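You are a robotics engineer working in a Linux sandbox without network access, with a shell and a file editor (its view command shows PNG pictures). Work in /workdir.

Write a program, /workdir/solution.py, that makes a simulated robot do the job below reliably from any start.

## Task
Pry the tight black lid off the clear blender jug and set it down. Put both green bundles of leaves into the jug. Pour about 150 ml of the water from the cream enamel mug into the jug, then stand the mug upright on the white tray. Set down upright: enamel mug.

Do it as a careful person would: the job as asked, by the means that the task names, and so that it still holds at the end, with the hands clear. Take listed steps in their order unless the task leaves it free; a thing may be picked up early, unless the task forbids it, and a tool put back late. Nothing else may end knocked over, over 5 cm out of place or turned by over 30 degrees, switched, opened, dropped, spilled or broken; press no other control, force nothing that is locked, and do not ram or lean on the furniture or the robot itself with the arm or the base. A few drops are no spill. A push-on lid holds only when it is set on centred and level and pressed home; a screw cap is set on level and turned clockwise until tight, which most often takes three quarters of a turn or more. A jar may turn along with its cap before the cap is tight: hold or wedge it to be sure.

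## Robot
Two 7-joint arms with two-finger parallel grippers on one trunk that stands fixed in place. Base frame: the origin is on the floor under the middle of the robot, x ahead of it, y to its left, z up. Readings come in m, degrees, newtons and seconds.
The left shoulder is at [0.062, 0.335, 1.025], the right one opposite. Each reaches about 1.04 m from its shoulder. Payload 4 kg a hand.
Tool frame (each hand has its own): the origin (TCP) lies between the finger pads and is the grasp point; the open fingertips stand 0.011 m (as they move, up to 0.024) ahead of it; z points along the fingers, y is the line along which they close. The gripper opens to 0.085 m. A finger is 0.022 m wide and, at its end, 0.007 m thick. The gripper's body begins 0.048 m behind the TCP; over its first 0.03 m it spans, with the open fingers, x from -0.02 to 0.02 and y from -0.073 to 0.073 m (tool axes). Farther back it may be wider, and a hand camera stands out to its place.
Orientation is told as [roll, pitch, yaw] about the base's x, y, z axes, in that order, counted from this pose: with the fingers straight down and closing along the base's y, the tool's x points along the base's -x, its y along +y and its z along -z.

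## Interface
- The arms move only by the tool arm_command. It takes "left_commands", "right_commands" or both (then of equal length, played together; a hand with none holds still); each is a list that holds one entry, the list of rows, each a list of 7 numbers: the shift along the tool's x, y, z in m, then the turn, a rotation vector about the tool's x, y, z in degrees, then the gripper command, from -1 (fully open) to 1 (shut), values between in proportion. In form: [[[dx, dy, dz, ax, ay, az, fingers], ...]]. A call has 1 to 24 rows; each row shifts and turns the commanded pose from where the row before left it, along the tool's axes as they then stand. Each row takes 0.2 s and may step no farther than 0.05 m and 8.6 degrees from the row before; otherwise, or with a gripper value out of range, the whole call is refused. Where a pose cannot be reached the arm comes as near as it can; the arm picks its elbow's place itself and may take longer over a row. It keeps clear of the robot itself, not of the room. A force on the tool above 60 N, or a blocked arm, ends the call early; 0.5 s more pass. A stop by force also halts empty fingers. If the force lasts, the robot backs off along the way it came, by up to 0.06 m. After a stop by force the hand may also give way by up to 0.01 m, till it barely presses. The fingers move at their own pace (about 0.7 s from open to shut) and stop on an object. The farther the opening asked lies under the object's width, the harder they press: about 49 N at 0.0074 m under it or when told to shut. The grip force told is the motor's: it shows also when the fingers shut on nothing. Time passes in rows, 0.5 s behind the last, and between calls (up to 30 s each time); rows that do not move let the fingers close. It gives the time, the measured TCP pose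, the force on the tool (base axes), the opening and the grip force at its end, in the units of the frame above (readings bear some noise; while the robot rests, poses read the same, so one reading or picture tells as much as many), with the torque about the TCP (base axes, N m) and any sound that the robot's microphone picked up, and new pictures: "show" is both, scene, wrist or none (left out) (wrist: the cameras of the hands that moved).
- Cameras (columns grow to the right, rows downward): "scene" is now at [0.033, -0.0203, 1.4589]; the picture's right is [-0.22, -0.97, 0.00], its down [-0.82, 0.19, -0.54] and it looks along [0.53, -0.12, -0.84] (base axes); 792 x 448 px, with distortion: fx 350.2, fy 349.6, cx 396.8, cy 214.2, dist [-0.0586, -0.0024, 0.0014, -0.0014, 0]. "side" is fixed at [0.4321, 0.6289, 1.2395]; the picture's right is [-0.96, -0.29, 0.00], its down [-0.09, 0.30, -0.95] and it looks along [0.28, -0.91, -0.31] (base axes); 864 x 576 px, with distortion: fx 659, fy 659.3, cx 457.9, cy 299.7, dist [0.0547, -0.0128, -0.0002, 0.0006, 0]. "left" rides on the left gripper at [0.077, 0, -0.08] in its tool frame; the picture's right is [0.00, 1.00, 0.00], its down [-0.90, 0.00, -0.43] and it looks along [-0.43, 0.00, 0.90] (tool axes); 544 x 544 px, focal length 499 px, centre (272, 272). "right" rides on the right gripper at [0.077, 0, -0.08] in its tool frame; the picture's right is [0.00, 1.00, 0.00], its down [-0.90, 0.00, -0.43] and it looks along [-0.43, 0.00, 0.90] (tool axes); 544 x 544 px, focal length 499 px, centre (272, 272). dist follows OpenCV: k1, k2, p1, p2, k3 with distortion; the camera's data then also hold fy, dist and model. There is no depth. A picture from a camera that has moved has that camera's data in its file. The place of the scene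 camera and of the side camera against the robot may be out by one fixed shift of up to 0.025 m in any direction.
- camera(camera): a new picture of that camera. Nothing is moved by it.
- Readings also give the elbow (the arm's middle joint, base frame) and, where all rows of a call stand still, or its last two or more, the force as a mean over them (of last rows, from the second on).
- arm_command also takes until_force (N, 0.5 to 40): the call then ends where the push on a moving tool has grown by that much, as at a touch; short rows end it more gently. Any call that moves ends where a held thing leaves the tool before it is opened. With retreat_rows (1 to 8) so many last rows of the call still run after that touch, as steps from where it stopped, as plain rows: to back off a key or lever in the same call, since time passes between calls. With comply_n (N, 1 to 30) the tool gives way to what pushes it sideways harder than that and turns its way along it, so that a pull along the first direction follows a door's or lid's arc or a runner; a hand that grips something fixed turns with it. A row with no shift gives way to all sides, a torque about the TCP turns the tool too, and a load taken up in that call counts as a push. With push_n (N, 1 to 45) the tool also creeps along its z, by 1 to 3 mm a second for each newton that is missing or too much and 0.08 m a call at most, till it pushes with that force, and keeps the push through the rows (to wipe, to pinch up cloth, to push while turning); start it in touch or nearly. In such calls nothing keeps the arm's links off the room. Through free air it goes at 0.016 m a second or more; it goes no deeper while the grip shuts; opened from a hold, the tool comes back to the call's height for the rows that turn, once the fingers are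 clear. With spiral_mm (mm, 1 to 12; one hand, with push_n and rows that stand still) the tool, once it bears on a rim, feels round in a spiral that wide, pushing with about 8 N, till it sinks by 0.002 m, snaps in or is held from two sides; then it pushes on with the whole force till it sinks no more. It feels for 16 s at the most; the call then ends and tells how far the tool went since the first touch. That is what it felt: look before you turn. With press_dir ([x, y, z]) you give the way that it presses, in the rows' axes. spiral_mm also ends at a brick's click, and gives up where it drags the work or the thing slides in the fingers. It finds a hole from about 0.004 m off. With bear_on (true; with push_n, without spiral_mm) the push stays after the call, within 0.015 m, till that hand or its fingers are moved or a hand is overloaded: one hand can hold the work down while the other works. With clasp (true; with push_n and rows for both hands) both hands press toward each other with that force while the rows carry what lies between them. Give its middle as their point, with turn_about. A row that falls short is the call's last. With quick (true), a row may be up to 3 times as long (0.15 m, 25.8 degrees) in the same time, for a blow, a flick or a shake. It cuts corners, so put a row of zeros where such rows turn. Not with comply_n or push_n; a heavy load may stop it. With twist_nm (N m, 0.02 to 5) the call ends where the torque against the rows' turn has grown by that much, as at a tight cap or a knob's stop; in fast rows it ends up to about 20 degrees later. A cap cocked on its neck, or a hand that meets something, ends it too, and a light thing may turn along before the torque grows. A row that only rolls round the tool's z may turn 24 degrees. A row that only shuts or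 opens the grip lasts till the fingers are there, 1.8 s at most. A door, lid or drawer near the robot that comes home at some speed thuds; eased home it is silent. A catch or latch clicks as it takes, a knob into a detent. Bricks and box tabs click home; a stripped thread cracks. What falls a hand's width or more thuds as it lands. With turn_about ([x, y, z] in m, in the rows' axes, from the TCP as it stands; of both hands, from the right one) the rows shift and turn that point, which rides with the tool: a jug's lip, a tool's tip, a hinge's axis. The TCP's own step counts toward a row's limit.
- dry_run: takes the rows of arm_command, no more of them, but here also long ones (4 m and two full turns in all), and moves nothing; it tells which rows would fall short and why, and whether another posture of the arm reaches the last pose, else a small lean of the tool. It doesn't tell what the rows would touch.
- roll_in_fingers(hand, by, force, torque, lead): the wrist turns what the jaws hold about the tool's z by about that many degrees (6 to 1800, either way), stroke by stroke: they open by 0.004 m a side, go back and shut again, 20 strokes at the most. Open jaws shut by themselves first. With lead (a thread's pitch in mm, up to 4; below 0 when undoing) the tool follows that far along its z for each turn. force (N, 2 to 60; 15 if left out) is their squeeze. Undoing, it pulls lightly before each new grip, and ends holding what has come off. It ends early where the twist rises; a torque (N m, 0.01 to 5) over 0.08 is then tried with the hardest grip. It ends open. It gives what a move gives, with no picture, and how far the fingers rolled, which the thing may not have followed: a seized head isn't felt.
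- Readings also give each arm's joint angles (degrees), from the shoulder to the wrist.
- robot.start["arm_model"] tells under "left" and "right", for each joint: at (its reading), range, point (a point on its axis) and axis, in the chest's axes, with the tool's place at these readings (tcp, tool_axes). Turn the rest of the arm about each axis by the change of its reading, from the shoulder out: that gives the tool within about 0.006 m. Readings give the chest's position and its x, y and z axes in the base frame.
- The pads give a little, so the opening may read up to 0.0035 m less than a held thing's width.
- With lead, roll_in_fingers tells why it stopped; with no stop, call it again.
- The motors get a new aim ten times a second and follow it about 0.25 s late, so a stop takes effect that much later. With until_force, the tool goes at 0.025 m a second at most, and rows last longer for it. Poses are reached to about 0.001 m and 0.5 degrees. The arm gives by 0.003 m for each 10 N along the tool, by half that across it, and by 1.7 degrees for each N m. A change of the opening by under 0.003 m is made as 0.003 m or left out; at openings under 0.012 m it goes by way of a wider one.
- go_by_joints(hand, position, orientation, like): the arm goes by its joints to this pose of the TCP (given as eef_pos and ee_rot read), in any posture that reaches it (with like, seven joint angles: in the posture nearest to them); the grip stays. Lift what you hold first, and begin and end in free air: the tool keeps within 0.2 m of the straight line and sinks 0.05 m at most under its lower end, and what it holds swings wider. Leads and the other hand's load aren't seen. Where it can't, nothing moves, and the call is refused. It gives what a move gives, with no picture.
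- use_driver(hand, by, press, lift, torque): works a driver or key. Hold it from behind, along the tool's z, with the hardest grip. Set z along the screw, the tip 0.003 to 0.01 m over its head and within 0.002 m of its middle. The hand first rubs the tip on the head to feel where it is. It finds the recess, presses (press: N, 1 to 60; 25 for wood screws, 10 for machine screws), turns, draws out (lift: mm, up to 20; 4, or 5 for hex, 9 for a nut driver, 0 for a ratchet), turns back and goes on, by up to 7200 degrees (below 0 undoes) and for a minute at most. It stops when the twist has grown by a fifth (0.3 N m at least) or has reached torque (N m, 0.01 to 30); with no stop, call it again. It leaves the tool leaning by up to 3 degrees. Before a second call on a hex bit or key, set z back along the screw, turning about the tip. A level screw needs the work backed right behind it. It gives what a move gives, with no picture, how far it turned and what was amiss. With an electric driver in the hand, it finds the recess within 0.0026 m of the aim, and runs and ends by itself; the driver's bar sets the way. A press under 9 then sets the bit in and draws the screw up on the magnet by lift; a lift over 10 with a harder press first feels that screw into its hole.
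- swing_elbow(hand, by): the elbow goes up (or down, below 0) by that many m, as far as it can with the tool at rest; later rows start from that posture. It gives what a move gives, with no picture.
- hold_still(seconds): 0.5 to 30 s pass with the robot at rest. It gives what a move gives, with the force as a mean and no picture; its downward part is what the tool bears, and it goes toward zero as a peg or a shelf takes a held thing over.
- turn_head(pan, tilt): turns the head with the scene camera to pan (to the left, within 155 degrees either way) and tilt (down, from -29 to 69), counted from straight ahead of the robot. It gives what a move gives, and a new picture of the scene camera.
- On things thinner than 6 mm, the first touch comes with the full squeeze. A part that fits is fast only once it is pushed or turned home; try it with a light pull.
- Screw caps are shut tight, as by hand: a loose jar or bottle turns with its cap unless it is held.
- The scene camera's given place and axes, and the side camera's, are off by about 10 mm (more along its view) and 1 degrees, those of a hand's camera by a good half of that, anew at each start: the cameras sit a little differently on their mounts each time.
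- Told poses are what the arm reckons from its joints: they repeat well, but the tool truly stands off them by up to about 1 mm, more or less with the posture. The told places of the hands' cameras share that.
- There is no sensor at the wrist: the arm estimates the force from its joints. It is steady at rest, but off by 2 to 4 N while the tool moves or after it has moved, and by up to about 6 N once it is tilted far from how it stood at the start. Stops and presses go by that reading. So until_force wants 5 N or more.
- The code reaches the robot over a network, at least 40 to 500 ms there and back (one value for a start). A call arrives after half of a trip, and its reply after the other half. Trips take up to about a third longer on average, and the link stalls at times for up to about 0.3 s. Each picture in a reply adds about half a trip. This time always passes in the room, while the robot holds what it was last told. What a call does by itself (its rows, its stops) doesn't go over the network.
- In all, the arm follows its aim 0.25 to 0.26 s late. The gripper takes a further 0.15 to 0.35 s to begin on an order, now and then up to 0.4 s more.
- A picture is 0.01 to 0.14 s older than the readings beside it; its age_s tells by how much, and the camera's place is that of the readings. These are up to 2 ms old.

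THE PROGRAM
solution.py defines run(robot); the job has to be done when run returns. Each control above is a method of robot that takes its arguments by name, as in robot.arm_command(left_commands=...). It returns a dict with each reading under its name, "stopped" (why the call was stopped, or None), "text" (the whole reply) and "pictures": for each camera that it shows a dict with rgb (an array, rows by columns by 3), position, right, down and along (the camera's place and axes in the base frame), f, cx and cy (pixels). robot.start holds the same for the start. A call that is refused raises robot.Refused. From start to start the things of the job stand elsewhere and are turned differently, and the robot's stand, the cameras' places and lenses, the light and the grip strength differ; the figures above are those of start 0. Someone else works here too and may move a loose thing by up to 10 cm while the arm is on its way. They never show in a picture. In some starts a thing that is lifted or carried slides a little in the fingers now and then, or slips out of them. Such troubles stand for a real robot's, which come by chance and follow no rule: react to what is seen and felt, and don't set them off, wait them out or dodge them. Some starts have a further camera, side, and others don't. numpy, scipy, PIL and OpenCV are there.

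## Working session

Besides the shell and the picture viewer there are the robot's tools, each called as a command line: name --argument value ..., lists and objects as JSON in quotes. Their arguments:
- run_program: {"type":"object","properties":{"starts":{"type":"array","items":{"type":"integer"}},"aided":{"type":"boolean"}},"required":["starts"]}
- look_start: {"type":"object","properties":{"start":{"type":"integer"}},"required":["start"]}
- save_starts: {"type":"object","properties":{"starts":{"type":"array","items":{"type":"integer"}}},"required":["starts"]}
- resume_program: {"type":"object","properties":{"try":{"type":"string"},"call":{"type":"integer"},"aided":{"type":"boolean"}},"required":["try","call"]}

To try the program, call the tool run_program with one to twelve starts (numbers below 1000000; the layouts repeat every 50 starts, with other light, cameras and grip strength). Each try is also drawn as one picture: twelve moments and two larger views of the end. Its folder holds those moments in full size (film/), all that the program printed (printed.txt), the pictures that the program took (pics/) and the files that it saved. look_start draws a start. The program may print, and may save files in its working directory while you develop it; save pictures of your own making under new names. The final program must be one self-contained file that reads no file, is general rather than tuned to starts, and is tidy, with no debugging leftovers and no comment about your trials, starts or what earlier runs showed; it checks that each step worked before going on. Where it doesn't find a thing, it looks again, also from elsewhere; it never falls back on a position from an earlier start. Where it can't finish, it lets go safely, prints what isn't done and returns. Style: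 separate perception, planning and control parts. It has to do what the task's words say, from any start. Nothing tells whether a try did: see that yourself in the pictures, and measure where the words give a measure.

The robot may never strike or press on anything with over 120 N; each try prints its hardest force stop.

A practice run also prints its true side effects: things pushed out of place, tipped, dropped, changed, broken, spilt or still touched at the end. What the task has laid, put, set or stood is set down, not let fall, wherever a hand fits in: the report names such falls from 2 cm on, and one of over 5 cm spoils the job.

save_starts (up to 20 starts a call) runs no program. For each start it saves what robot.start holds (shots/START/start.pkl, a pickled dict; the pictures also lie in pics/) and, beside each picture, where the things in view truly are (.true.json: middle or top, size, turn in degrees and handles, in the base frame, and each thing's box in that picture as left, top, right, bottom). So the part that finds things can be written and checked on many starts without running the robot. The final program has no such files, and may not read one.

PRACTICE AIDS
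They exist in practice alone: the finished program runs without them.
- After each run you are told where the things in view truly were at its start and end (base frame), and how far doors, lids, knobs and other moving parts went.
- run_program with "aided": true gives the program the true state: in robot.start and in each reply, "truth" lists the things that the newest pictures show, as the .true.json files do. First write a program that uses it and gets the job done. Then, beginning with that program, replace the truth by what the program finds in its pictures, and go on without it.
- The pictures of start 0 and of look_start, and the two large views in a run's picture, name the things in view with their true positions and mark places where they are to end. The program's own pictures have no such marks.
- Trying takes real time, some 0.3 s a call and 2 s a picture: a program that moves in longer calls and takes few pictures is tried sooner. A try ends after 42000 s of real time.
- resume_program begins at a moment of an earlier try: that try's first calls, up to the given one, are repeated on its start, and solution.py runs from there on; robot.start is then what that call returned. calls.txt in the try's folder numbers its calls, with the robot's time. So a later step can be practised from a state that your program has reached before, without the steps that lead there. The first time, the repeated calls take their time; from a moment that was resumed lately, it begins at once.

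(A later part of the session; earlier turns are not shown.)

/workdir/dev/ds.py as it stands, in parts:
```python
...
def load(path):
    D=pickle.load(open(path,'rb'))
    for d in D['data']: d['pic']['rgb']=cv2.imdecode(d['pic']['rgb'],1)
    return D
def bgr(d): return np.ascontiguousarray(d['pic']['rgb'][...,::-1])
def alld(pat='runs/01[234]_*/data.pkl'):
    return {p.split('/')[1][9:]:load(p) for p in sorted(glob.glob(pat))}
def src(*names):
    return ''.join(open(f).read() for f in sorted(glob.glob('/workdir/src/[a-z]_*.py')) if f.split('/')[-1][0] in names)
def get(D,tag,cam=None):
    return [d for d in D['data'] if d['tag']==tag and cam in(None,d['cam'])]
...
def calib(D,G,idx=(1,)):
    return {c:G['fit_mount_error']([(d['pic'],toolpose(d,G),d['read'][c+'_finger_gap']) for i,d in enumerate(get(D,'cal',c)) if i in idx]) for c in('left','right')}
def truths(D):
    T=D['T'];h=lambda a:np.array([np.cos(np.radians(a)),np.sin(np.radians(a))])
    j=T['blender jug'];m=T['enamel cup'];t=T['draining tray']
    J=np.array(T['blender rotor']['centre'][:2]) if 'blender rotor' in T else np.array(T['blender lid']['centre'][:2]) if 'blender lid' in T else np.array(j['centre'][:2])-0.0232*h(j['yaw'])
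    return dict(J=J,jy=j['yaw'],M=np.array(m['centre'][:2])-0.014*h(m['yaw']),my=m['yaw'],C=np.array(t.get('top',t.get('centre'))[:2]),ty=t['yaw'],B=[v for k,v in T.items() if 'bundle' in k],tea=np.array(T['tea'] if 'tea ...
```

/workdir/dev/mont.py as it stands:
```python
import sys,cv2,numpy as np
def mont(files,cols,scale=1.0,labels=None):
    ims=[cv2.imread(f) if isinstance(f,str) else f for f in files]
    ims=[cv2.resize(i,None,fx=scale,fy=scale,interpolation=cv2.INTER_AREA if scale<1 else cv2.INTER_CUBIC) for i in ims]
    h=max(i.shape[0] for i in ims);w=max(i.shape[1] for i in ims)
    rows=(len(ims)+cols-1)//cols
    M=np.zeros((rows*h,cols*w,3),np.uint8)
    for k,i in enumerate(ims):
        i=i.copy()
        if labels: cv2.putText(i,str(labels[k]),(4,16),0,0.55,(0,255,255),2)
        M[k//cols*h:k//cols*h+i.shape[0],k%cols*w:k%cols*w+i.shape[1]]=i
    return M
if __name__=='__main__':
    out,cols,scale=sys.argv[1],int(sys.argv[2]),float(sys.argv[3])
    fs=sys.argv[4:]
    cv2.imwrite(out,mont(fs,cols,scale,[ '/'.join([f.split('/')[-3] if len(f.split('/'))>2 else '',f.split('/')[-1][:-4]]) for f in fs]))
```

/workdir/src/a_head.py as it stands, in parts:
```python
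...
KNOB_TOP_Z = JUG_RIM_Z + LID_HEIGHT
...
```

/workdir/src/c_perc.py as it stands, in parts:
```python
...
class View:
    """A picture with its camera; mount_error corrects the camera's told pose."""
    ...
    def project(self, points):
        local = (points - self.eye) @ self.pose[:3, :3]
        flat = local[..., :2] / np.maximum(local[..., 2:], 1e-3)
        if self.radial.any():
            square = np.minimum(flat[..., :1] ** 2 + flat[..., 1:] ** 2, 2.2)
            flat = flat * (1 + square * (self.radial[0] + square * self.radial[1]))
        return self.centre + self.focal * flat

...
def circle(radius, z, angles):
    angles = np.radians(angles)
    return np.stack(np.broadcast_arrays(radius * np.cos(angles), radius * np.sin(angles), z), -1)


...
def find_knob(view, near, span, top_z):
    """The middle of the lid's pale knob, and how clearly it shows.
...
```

View /workdir/dev/m1.jpg

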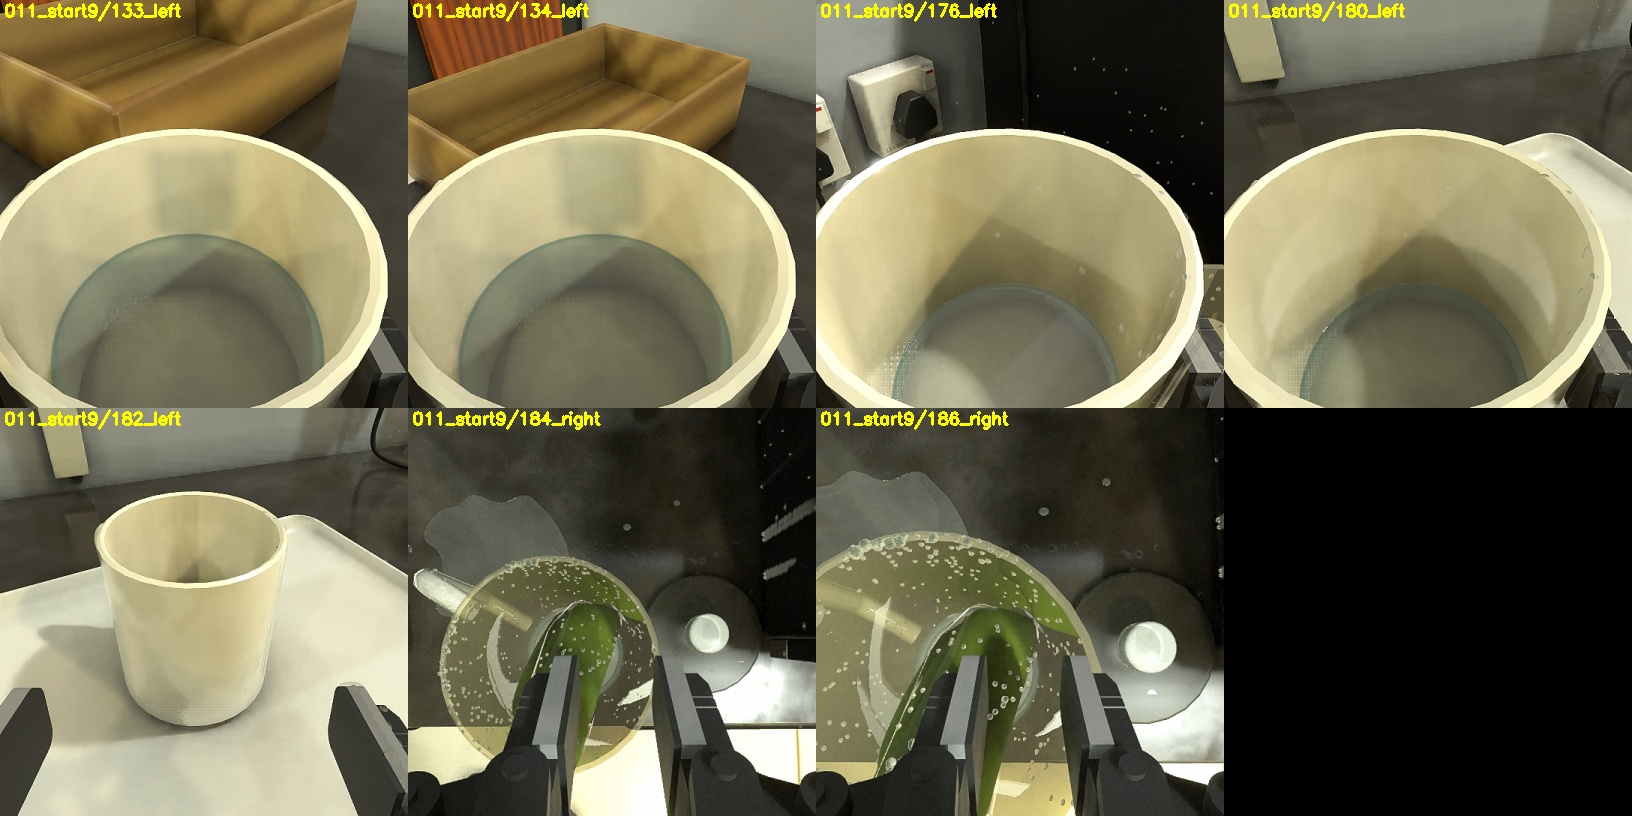

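```bash
cd /workdir && cat dev/e3.py dev/e7.py dev/e8.py; python3 - <<'E'
import pickle,numpy as np
s=pickle.load(open('shots/0/start.pkl','rb'))
print(s['arm_model']['left']['range'])
E
cat runs/005_start9/printed.txt | tail -32 | cut -c1-200
```

```text
def run(robot):
    x=X(robot)
    lid=np.array(x.thing('lid')['centre']); yaw=x.thing('jug')['yaw']
    RR=hz(10,70)
    x.joints('right',[lid[0]-0.06,lid[1],1.1],RR);x.rep('right','pre')
    x.move('right',[lid[0]-0.02,lid[1],1.03],RR,g=-0.5);x.rep('right','pre')
    x.move('right',[lid[0]-0.005,lid[1]-0.001,0.982],RR,step=0.015);x.rep('right','at')
    x.grip('right',0);x.rep('right','grip')
    def st():
        o=x.last
        print('   ',o.get('heard'), x.thing('lid')['centre'],x.thing('lid')['tilt'],x.thing('jug')['centre'],x.thing('jug')['tilt'])
    x.shift('right',[0,0,-0.002]);x.rep('right','press');st()
    for sgn in (1,-1):
      for i in range(12):
        p,R=x.pose('right')
        Q=rot(dirv(10,0),1.0*sgn)
        c=np.array([lid[0],lid[1],0.945])+dirv(10-90,0)*0.02
        x.move('right',c+Q@(p-c),Q@R);x.rep('right','tilt');st()
      x.cam('side')
import pickle
def run(robot):
    x=X(robot);K={h:Kin(robot,h) for h in('left','right')}
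    rng=np.random.default_rng(1);log=[]
    for h,sy in(('left',1),('right',-1)):
        other='right' if h=='left' else 'left'
        try: goto(x,other,[0.3,-sy*0.62,1.2],hz(-sy*50,60),K)
        except robot.Refused as e: print(e)
        for ep in range(6):
            try: goto(x,h,[0.5,sy*0.3,1.15],hz(0,55),K)
            except robot.Refused as e: print(e)
            for k in range(3):
                p=np.array([rng.uniform(0.5,0.75),rng.uniform(-0.25,0.35)*sy if h=='left' else rng.uniform(-0.3,0.15),rng.uniform(1.08,1.2)])
                R=hz(rng.uniform(-70,30)*sy,rng.uniform(15,70))@rot([0,0,1],rng.uniform(-100,100))
                p0,Ra=x.pose(h);rows=x.rows(p0,Ra,p,R,-1)
                t=robot.dry_run(**{h+'_commands':[rows[:24]]})['text'];print('dry',t)
                for i in range(0,min(24,len(rows)),3):
                    q0=x.last[h+'_joint angles'];t0=x.last['time_s']
                    o=x.upd(robot.arm_command(**{h+'_commands':[rows[i:i+3]]}))
                    log.append((h,q0,rows[i:i+3],o[h+'_joint angles'],o['time_s']-t0,[k for k in o if 'reach' in k]))
                x.rep(h)
            q0=x.last[h+'_joint angles']
            o=x.upd(robot.arm_command(**{h+'_commands':[[[0,0,0,0,0,0,-1]]*10]}));x.rep(h,'still')
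            if ep<2:
                try:
                    o=x.upd(robot.swing_elbow(hand=h,by=0.1));x.rep(h,'swing');print(o['text'].split('\n')[-3:])
                except robot.Refused as e: print(e)
    pickle.dump((robot.start['arm_model'],log),open('log.pkl','wb'))
FLIP=np.diag([-1.,-1,1])
def roll(x,h,deg):
    n=int(np.ceil(abs(deg)/20));x.upd(x.r.arm_command(**{h+'_commands':[[[0,0,0,0,0,deg/n,x.g[h]]]*n]}))
def show(x):
    print('   ',[(t['name'][-6:],t['centre'],t.get('tilt')) for t in x.truth if 'bundle' in t['name'] or 'jug' in t['name']],x.last.get('heard'))
def run(robot):
    x=X(robot);K={h:Kin(robot,h) for h in('left','right')}
    x.g['left']=1-2*0.036/0.085
    x.cam('scene')
    j=x.thing('jug');J=np.array(j['centre'])-0.0235*dirv(j['yaw'],0);J[2]=0;print(j)
    x.rep('left')
    for n,(u,d) in enumerate(((0.02,0.012),(-0.02,0.005))):
        if n==1:
            x.cam('scene')
            bs=[t for t in x.truth if 'bundle' in t['name'] and t['centre'][2]<0.8]
            b=min(bs,key=lambda t:t['centre'][1]);print(b)
            az=(b['yaw']+90)%180-90;B=np.array(b['centre']);R=hz(az,40)
            G=B-dirv(az,0)*0.058;G[2]=0.790
            x.move('left',G+[0,0,0.2],R,g=1-2*0.058/0.085)
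            x.move('left',G+[0,0,0.04],R,show='wrist');x.rep('left','above')
            x.move('left',G,R,show='wrist',step=0.01);x.rep('left','at')
            x.grip('left',0.034);x.rep('left','grip')
            x.shift('left',[0,0,0.1],show='wrist');x.rep('left','lifted');show(x)
        al=-25
        x.move('left',[0.62,-0.05,1.1],hz(al,50));x.rep('left','mid')
        s=-1 if x.last['left_joint angles'][6]>0 else 1
        roll(x,'left',s*175);x.rep('left','rolled')
        R2=hz(al,50)@FLIP
        T=J+dirv(al,0)*u+[0,0,0.945-d]
        x.move('left',T+[0,0,0.16],R2,show='wrist');x.rep('left','over');x.cam('side');show(x)
        x.move('left',T+[0,0,0.09],R2,step=0.015);x.rep('left','in')
        x.move('left',T,R2,until_force=5,show='wrist');x.rep('left','in');x.cam('side');show(x)
        x.grip('left',x.last['left_finger_gap']+0.008,show='wrist');x.rep('left','rel');show(x)
        x.shift('left',[0,0,0.04],step=0.01);x.shift('left',[0,0,0.1],show='wrist');x.cam('side');show(x)
        x.move('left',[0.62,-0.05,1.1]);roll(x,'left',-s*175);x.shift('left',[-0.05,0.2,0.0])
    x.move('right',[J[0]-0.05,J[1],1.05],hz(0,60),show='wrist')
    x.move('right',[0.33,-0.4,1.1],hz(0,55))
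[[-175.0, 175.0], [-126.0, 126.0], [-175.0, 175.0], [2.0, 145.0], [-175.0, 175.0], [-117.0, 117.0], [-175.0, 175.0]]
[tilt] t=20.9 right p=[0.6205, -0.2722, 0.9842] r=[-7.4, 20.4, -173.0] F=[1.5, -2.6, 2.0] T=[-1.2, -0.14, -0.03] gap=0.0381 gf=47.1 q=[16.8, 25.4, 24.0, 91.5, -28.2, 49.2, 27.5] stop=None
    None [0.625, -0.27, 0.967] 5 [0.634, -0.24, 0.858] 5
[tilt] t=21.7 right p=[0.6212, -0.2735, 0.9849] r=[-8.5, 20.1, -173.1] F=[0.7, -3.0, 2.9] T=[-1.17, -0.33, -0.07] gap=0.0381 gf=46.4 q=[15.4, 25.7, 23.4, 90.9, -29.3, 50.2, 28.7] stop=None
    None [0.626, -0.271, 0.967] 6 [0.634, -0.239, 0.859] 6
[tilt] t=22.6 right p=[0.6214, -0.2746, 0.9849] r=[-9.1, 20.2, -173.4] F=[0.2, -5.0, 4.1] T=[-1.04, -0.2, -0.02] gap=0.0381 gf=46.9 q=[14.8, 25.7, 23.1, 90.9, -29.9, 50.4, 29.3] stop=None
    None [0.626, -0.272, 0.967] 7 [0.634, -0.239, 0.859] 7
[tilt] t=23.4 right p=[0.6216, -0.2727, 0.9855] r=[-11.6, 20.3, -174.1] F=[0.5, -2.7, 3.7] T=[-0.59, -0.18, 0.02] gap=0.0381 gf=46.4 q=[12.7, 25.9, 21.9, 90.8, -32.3, 51.4, 31.2] stop=None
    None [0.626, -0.27, 0.968] 9 [0.633, -0.232, 0.861] 9
[tilt] t=24.4 right p=[0.6211, -0.2708, 0.9853] r=[-11.0, 20.3, -174.0] F=[1.9, -1.6, 3.8] T=[-0.23, 0.0, 0.09] gap=0.0381 gf=46.7 q=[13.6, 25.8, 22.2, 90.9, -31.6, 51.0, 30.3] stop=None
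    None [0.626, -0.268, 0.968] 8 [0.633, -0.232, 0.86] 8
[tilt] t=25.3 right p=[0.621, -0.2681, 0.9853] r=[-10.2, 20.3, -173.8] F=[1.3, 0.8, 3.8] T=[-0.09, -0.13, 0.07] gap=0.0381 gf=46.7 q=[14.6, 25.7, 22.5, 91.0, -30.8, 50.6, 29.4] stop=None
    None [0.626, -0.265, 0.968] 8 [0.633, -0.23, 0.86] 8
[tilt] t=26.1 right p=[0.6206, -0.2669, 0.9852] r=[-9.8, 20.2, -173.6] F=[0.4, 2.5, 4.0] T=[-0.14, -0.19, -0.01] gap=0.0381 gf=46.9 q=[15.0, 25.6, 22.7, 91.1, -30.3, 50.3, 28.9] stop=None
    None [0.625, -0.264, 0.967] 7 [0.632, -0.23, 0.86] 7
[tilt] t=26.9 right p=[0.6204, -0.266, 0.985] r=[-9.0, 20.1, -173.2] F=[-0.5, 2.4, 4.8] T=[0.19, -0.23, -0.02] gap=0.0381 gf=46.9 q=[15.8, 25.6, 23.0, 91.0, -29.4, 50.2, 28.1] stop=None
    None [0.625, -0.264, 0.967] 7 [0.632, -0.23, 0.86] 7
[tilt] t=27.8 right p=[0.6192, -0.2642, 0.9848] r=[-8.2, 20.3, -172.7] F=[0.9, 3.5, 6.6] T=[0.08, 0.19, -0.02] gap=0.0377 gf=46.4 q=[16.7, 25.4, 23.3, 91.5, -28.7, 49.4, 27.6] stop=None
    None [0.624, -0.262, 0.967] 7 [0.631, -0.229, 0.859] 7
[tilt] t=28.6 right p=[0.6192, -0.2637, 0.9845] r=[-7.2, 20.4, -172.2] F=[0.2, 3.1, 7.0] T=[-0.02, 0.13, -0.02] gap=0.0377 gf=46.3 q=[17.6, 25.3, 23.7, 91.6, -27.7, 48.9, 26.9] stop=None
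    None [0.624, -0.262, 0.967] 6 [0.632, -0.23, 0.858] 6
[tilt] t=29.4 right p=[0.6198, -0.2643, 0.984] r=[-5.7, 20.4, -171.9] F=[0.0, 1.2, 5.3] T=[-0.03, 0.14, 0.01] gap=0.0377 gf=46.8 q=[18.9, 25.3, 24.4, 91.6, -26.2, 48.3, 25.5] stop=None
    None [0.624, -0.263, 0.966] 5 [0.633, -0.234, 0.857] 5
[tilt] t=30.3 right p=[0.6199, -0.2633, 0.9833] r=[-4.5, 20.4, -171.4] F=[-0.3, 1.7, 5.7] T=[-0.07, 0.05, 0.02] gap=0.0377 gf=46.4 q=[20.2, 25.3, 25.0, 91.7, -24.8, 47.8, 24.3] stop=None
    None [0.625, -0.262, 0.966] 3 [0.633, -0.235, 0.856] 3
[tilt] t=31.1 right p=[0.6189, -0.2626, 0.9829] r=[-3.7, 20.6, -171.0] F=[-0.5, 1.6, 4.4] T=[0.06, -0.08, -0.04] gap=0.0377 gf=46.4 q=[20.9, 25.1, 25.3, 92.2, -24.1, 47.1, 23.9] stop=None
    None [0.624, -0.262, 0.965] 3 [0.633, -0.236, 0.855] 3
[tilt] t=31.9 right p=[0.6189, -0.2618, 0.9823] r=[-2.6, 20.4, -170.8] F=[-1.2, 2.0, 5.6] T=[0.04, 0.07, -0.06] gap=0.0377 gf=46.9 q=[22.3, 25.3, 26.0, 92.1, -22.8, 46.9, 22.4] stop=None
    None [0.624, -0.261, 0.965] 2 [0.633, -0.238, 0.854] 2
[tilt] t=32.8 right p=[0.6192, -0.2619, 0.9816] r=[-1.3, 20.6, -170.2] F=[-0.7, 1.0, 3.9] T=[0.02, -0.1, -0.08] gap=0.0377 gf=46.7 q=[23.4, 25.2, 26.6, 92.4, -21.6, 46.1, 21.6] stop=None
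    None [0.624, -0.262, 0.964] 1 [0.634, -0.241, 0.853] 1
[tilt] t=33.6 right p=[0.6185, -0.2611, 0.9814] r=[-0.8, 20.6, -170.1] F=[-2.0, 0.3, 4.8] T=[0.34, -0.02, -0.03] gap=0.0377 gf=45.9 q=[24.0, 25.2, 26.9, 92.6, -20.9, 45.8, 20.9] stop=None
    None [0.623, -0.261, 0.964] 0 [0.634, -0.24, 0.853] 0
```

```bash
cd /workdir && cat dev/e4.py dev/e5.py; cat > /tmp/t6.py <<'E'
import sys,time;sys.path.insert(0,'dev')
from ds import *
G={};exec(src('a','b','c','d'),G);globals().update(G)
A=alld('runs/013_*/data.pkl')
ims=[]
for k in('4','7'):
    D=A[k];t=truths(D);C=calib(D,G)
    for tag in('jug2','survey'):
        d=get(D,tag)[0];v=View(d['pic'],C['right']);J=find_knob(v,t['J'],(.02,.02),KNOB_TOP_Z)[0]
        im=cv2.resize(np.uint8(255*(bgr(d)/255.)**.6),None,fx=3,fy=3,interpolation=cv2.INTER_CUBIC)
        for r,z,c in((.018,.981,(0,0,255)),(.0195,.963,(0,255,0)),(.06,.954,(255,0,0)),(.06,.945,(0,255,255)),(.043,.76,(255,0,255))):
            for p in v.project(circle(r,z,np.arange(0,360,10))+[*J,0]): cv2.circle(im,tuple(np.int32((p+.5)*3)),2,c,-1)
        for r,z in((.07,.92),(.094,.92),(.094,.86),(.094,.81),(.06,.81)):
            cv2.circle(im,tuple(np.int32((v.project(circle(r,z,t['jy'])+[*J,0])+.5)*3)),4,(0,0,255),-1)
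        c=np.int32(v.project(np.array([*J,.89]))*3);im=cv2.copyMakeBorder(im,500,500,500,500,0)
        ims.append(im[c[1]+70:c[1]+930,c[0]+100:c[0]+900])
cv2.imwrite('dev/m1.jpg',mont(ims[:2],2,1))
E
python3 /tmp/t6.py
```

```text
def run(robot):
    x=X(robot)
    j=x.thing('jug');yaw=j['yaw'];lid=np.array(j['centre'])-0.0235*dirv(yaw,0);lid[2]=0.963
    RR=hz(-10,60)
    x.joints('right',[0.45,-0.35,1.15],RR);x.rep('right','pre')
    x.move('right',[lid[0]-0.06,lid[1],1.1],RR,show='wrist');x.rep('right','pre')
    x.move('right',[lid[0]-0.02,lid[1],1.03],RR,g=-0.5,show='wrist');x.rep('right','pre')
    k=np.array([lid[0],lid[1],0.972])
    x.move('right',k-RR[:,2]*0.011,RR,step=0.015);x.rep('right','at')
    x.grip('right',0);x.rep('right','grip')
    def st():
        o=x.last
        print('   ',o.get('heard'), x.thing('jug'))
    x.shift('right',[0,0,0.012],step=0.004);x.rep('right','lift');st()
    k2=np.array([0.60,-0.31,0.984])
    x.move('right',k2-RR[:,2]*0.011,RR,step=0.012);x.rep('right','carried');st()
    R2=hz(-100,60)
    for a in range(-20,-101,-10):
        R2=hz(a,60);x.move('right',k2-R2[:,2]*0.011,R2,ang=5);x.rep('right','turn');st()
    x.cam('side')
    x.shift('right',[0,0,-0.013],step=0.004);x.rep('right','down');st()
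    x.grip('right',0.07);x.shift('right',-R2[:,2]*0.1);st()
def run(robot):
    x=X(robot);K={h:Kin(robot,h) for h in('left','right')}
    x.shift('right',[0,0,0.03]);x.move('right',[0.62,-0.42,1.05]);x.move('right',[0.62,-0.42,0.82]);x.cam('right')
    x.shift('right',[0,0,-0.04],until_force=5);x.rep('right','lid down');print(x.last['text'].split('\n')[-6:],x.thing('lid'))
    x.grip('right',0.065);x.shift('right',-x.pose('right')[1][:,2]*0.1,show='wrist');x.shift('right',[-0.1,0,0.2])
    x.grip('left',0.05);x.shift('left',-x.pose('left')[1][:,2]*0.1);x.shift('left',[0,0.05,0.2])
    j=x.thing('jug');J=np.array(j['centre'])-0.0235*dirv(j['yaw'],0);print(j)
    for p,R in(([J[0]-0.1,J[1],1.12],hz(0,55)),([J[0]-0.05,J[1],1.03],hz(0,55)),([J[0]-0.22,J[1],0.93],hz(0,0)),([J[0]-0.2,J[1],1.1],hz(0,30))):
        x.move('right',p,R,show='wrist');x.rep('right','look')
    x.move('right',[0.35,-0.4,1.1],hz(0,45))
    b=[x.thing('bundle',k) for k in (0,1)];B=(np.array(b[0]['centre'])+b[1]['centre'])/2
    x.move('left',B+[-0.05,0,0.22],hz(0,60),show='wrist',g=-1);x.rep('left','look')
    x.move('left',B+[-0.03,0,0.12],hz(0,60),show='wrist');x.rep('left','look')
    x.cam('scene')
```

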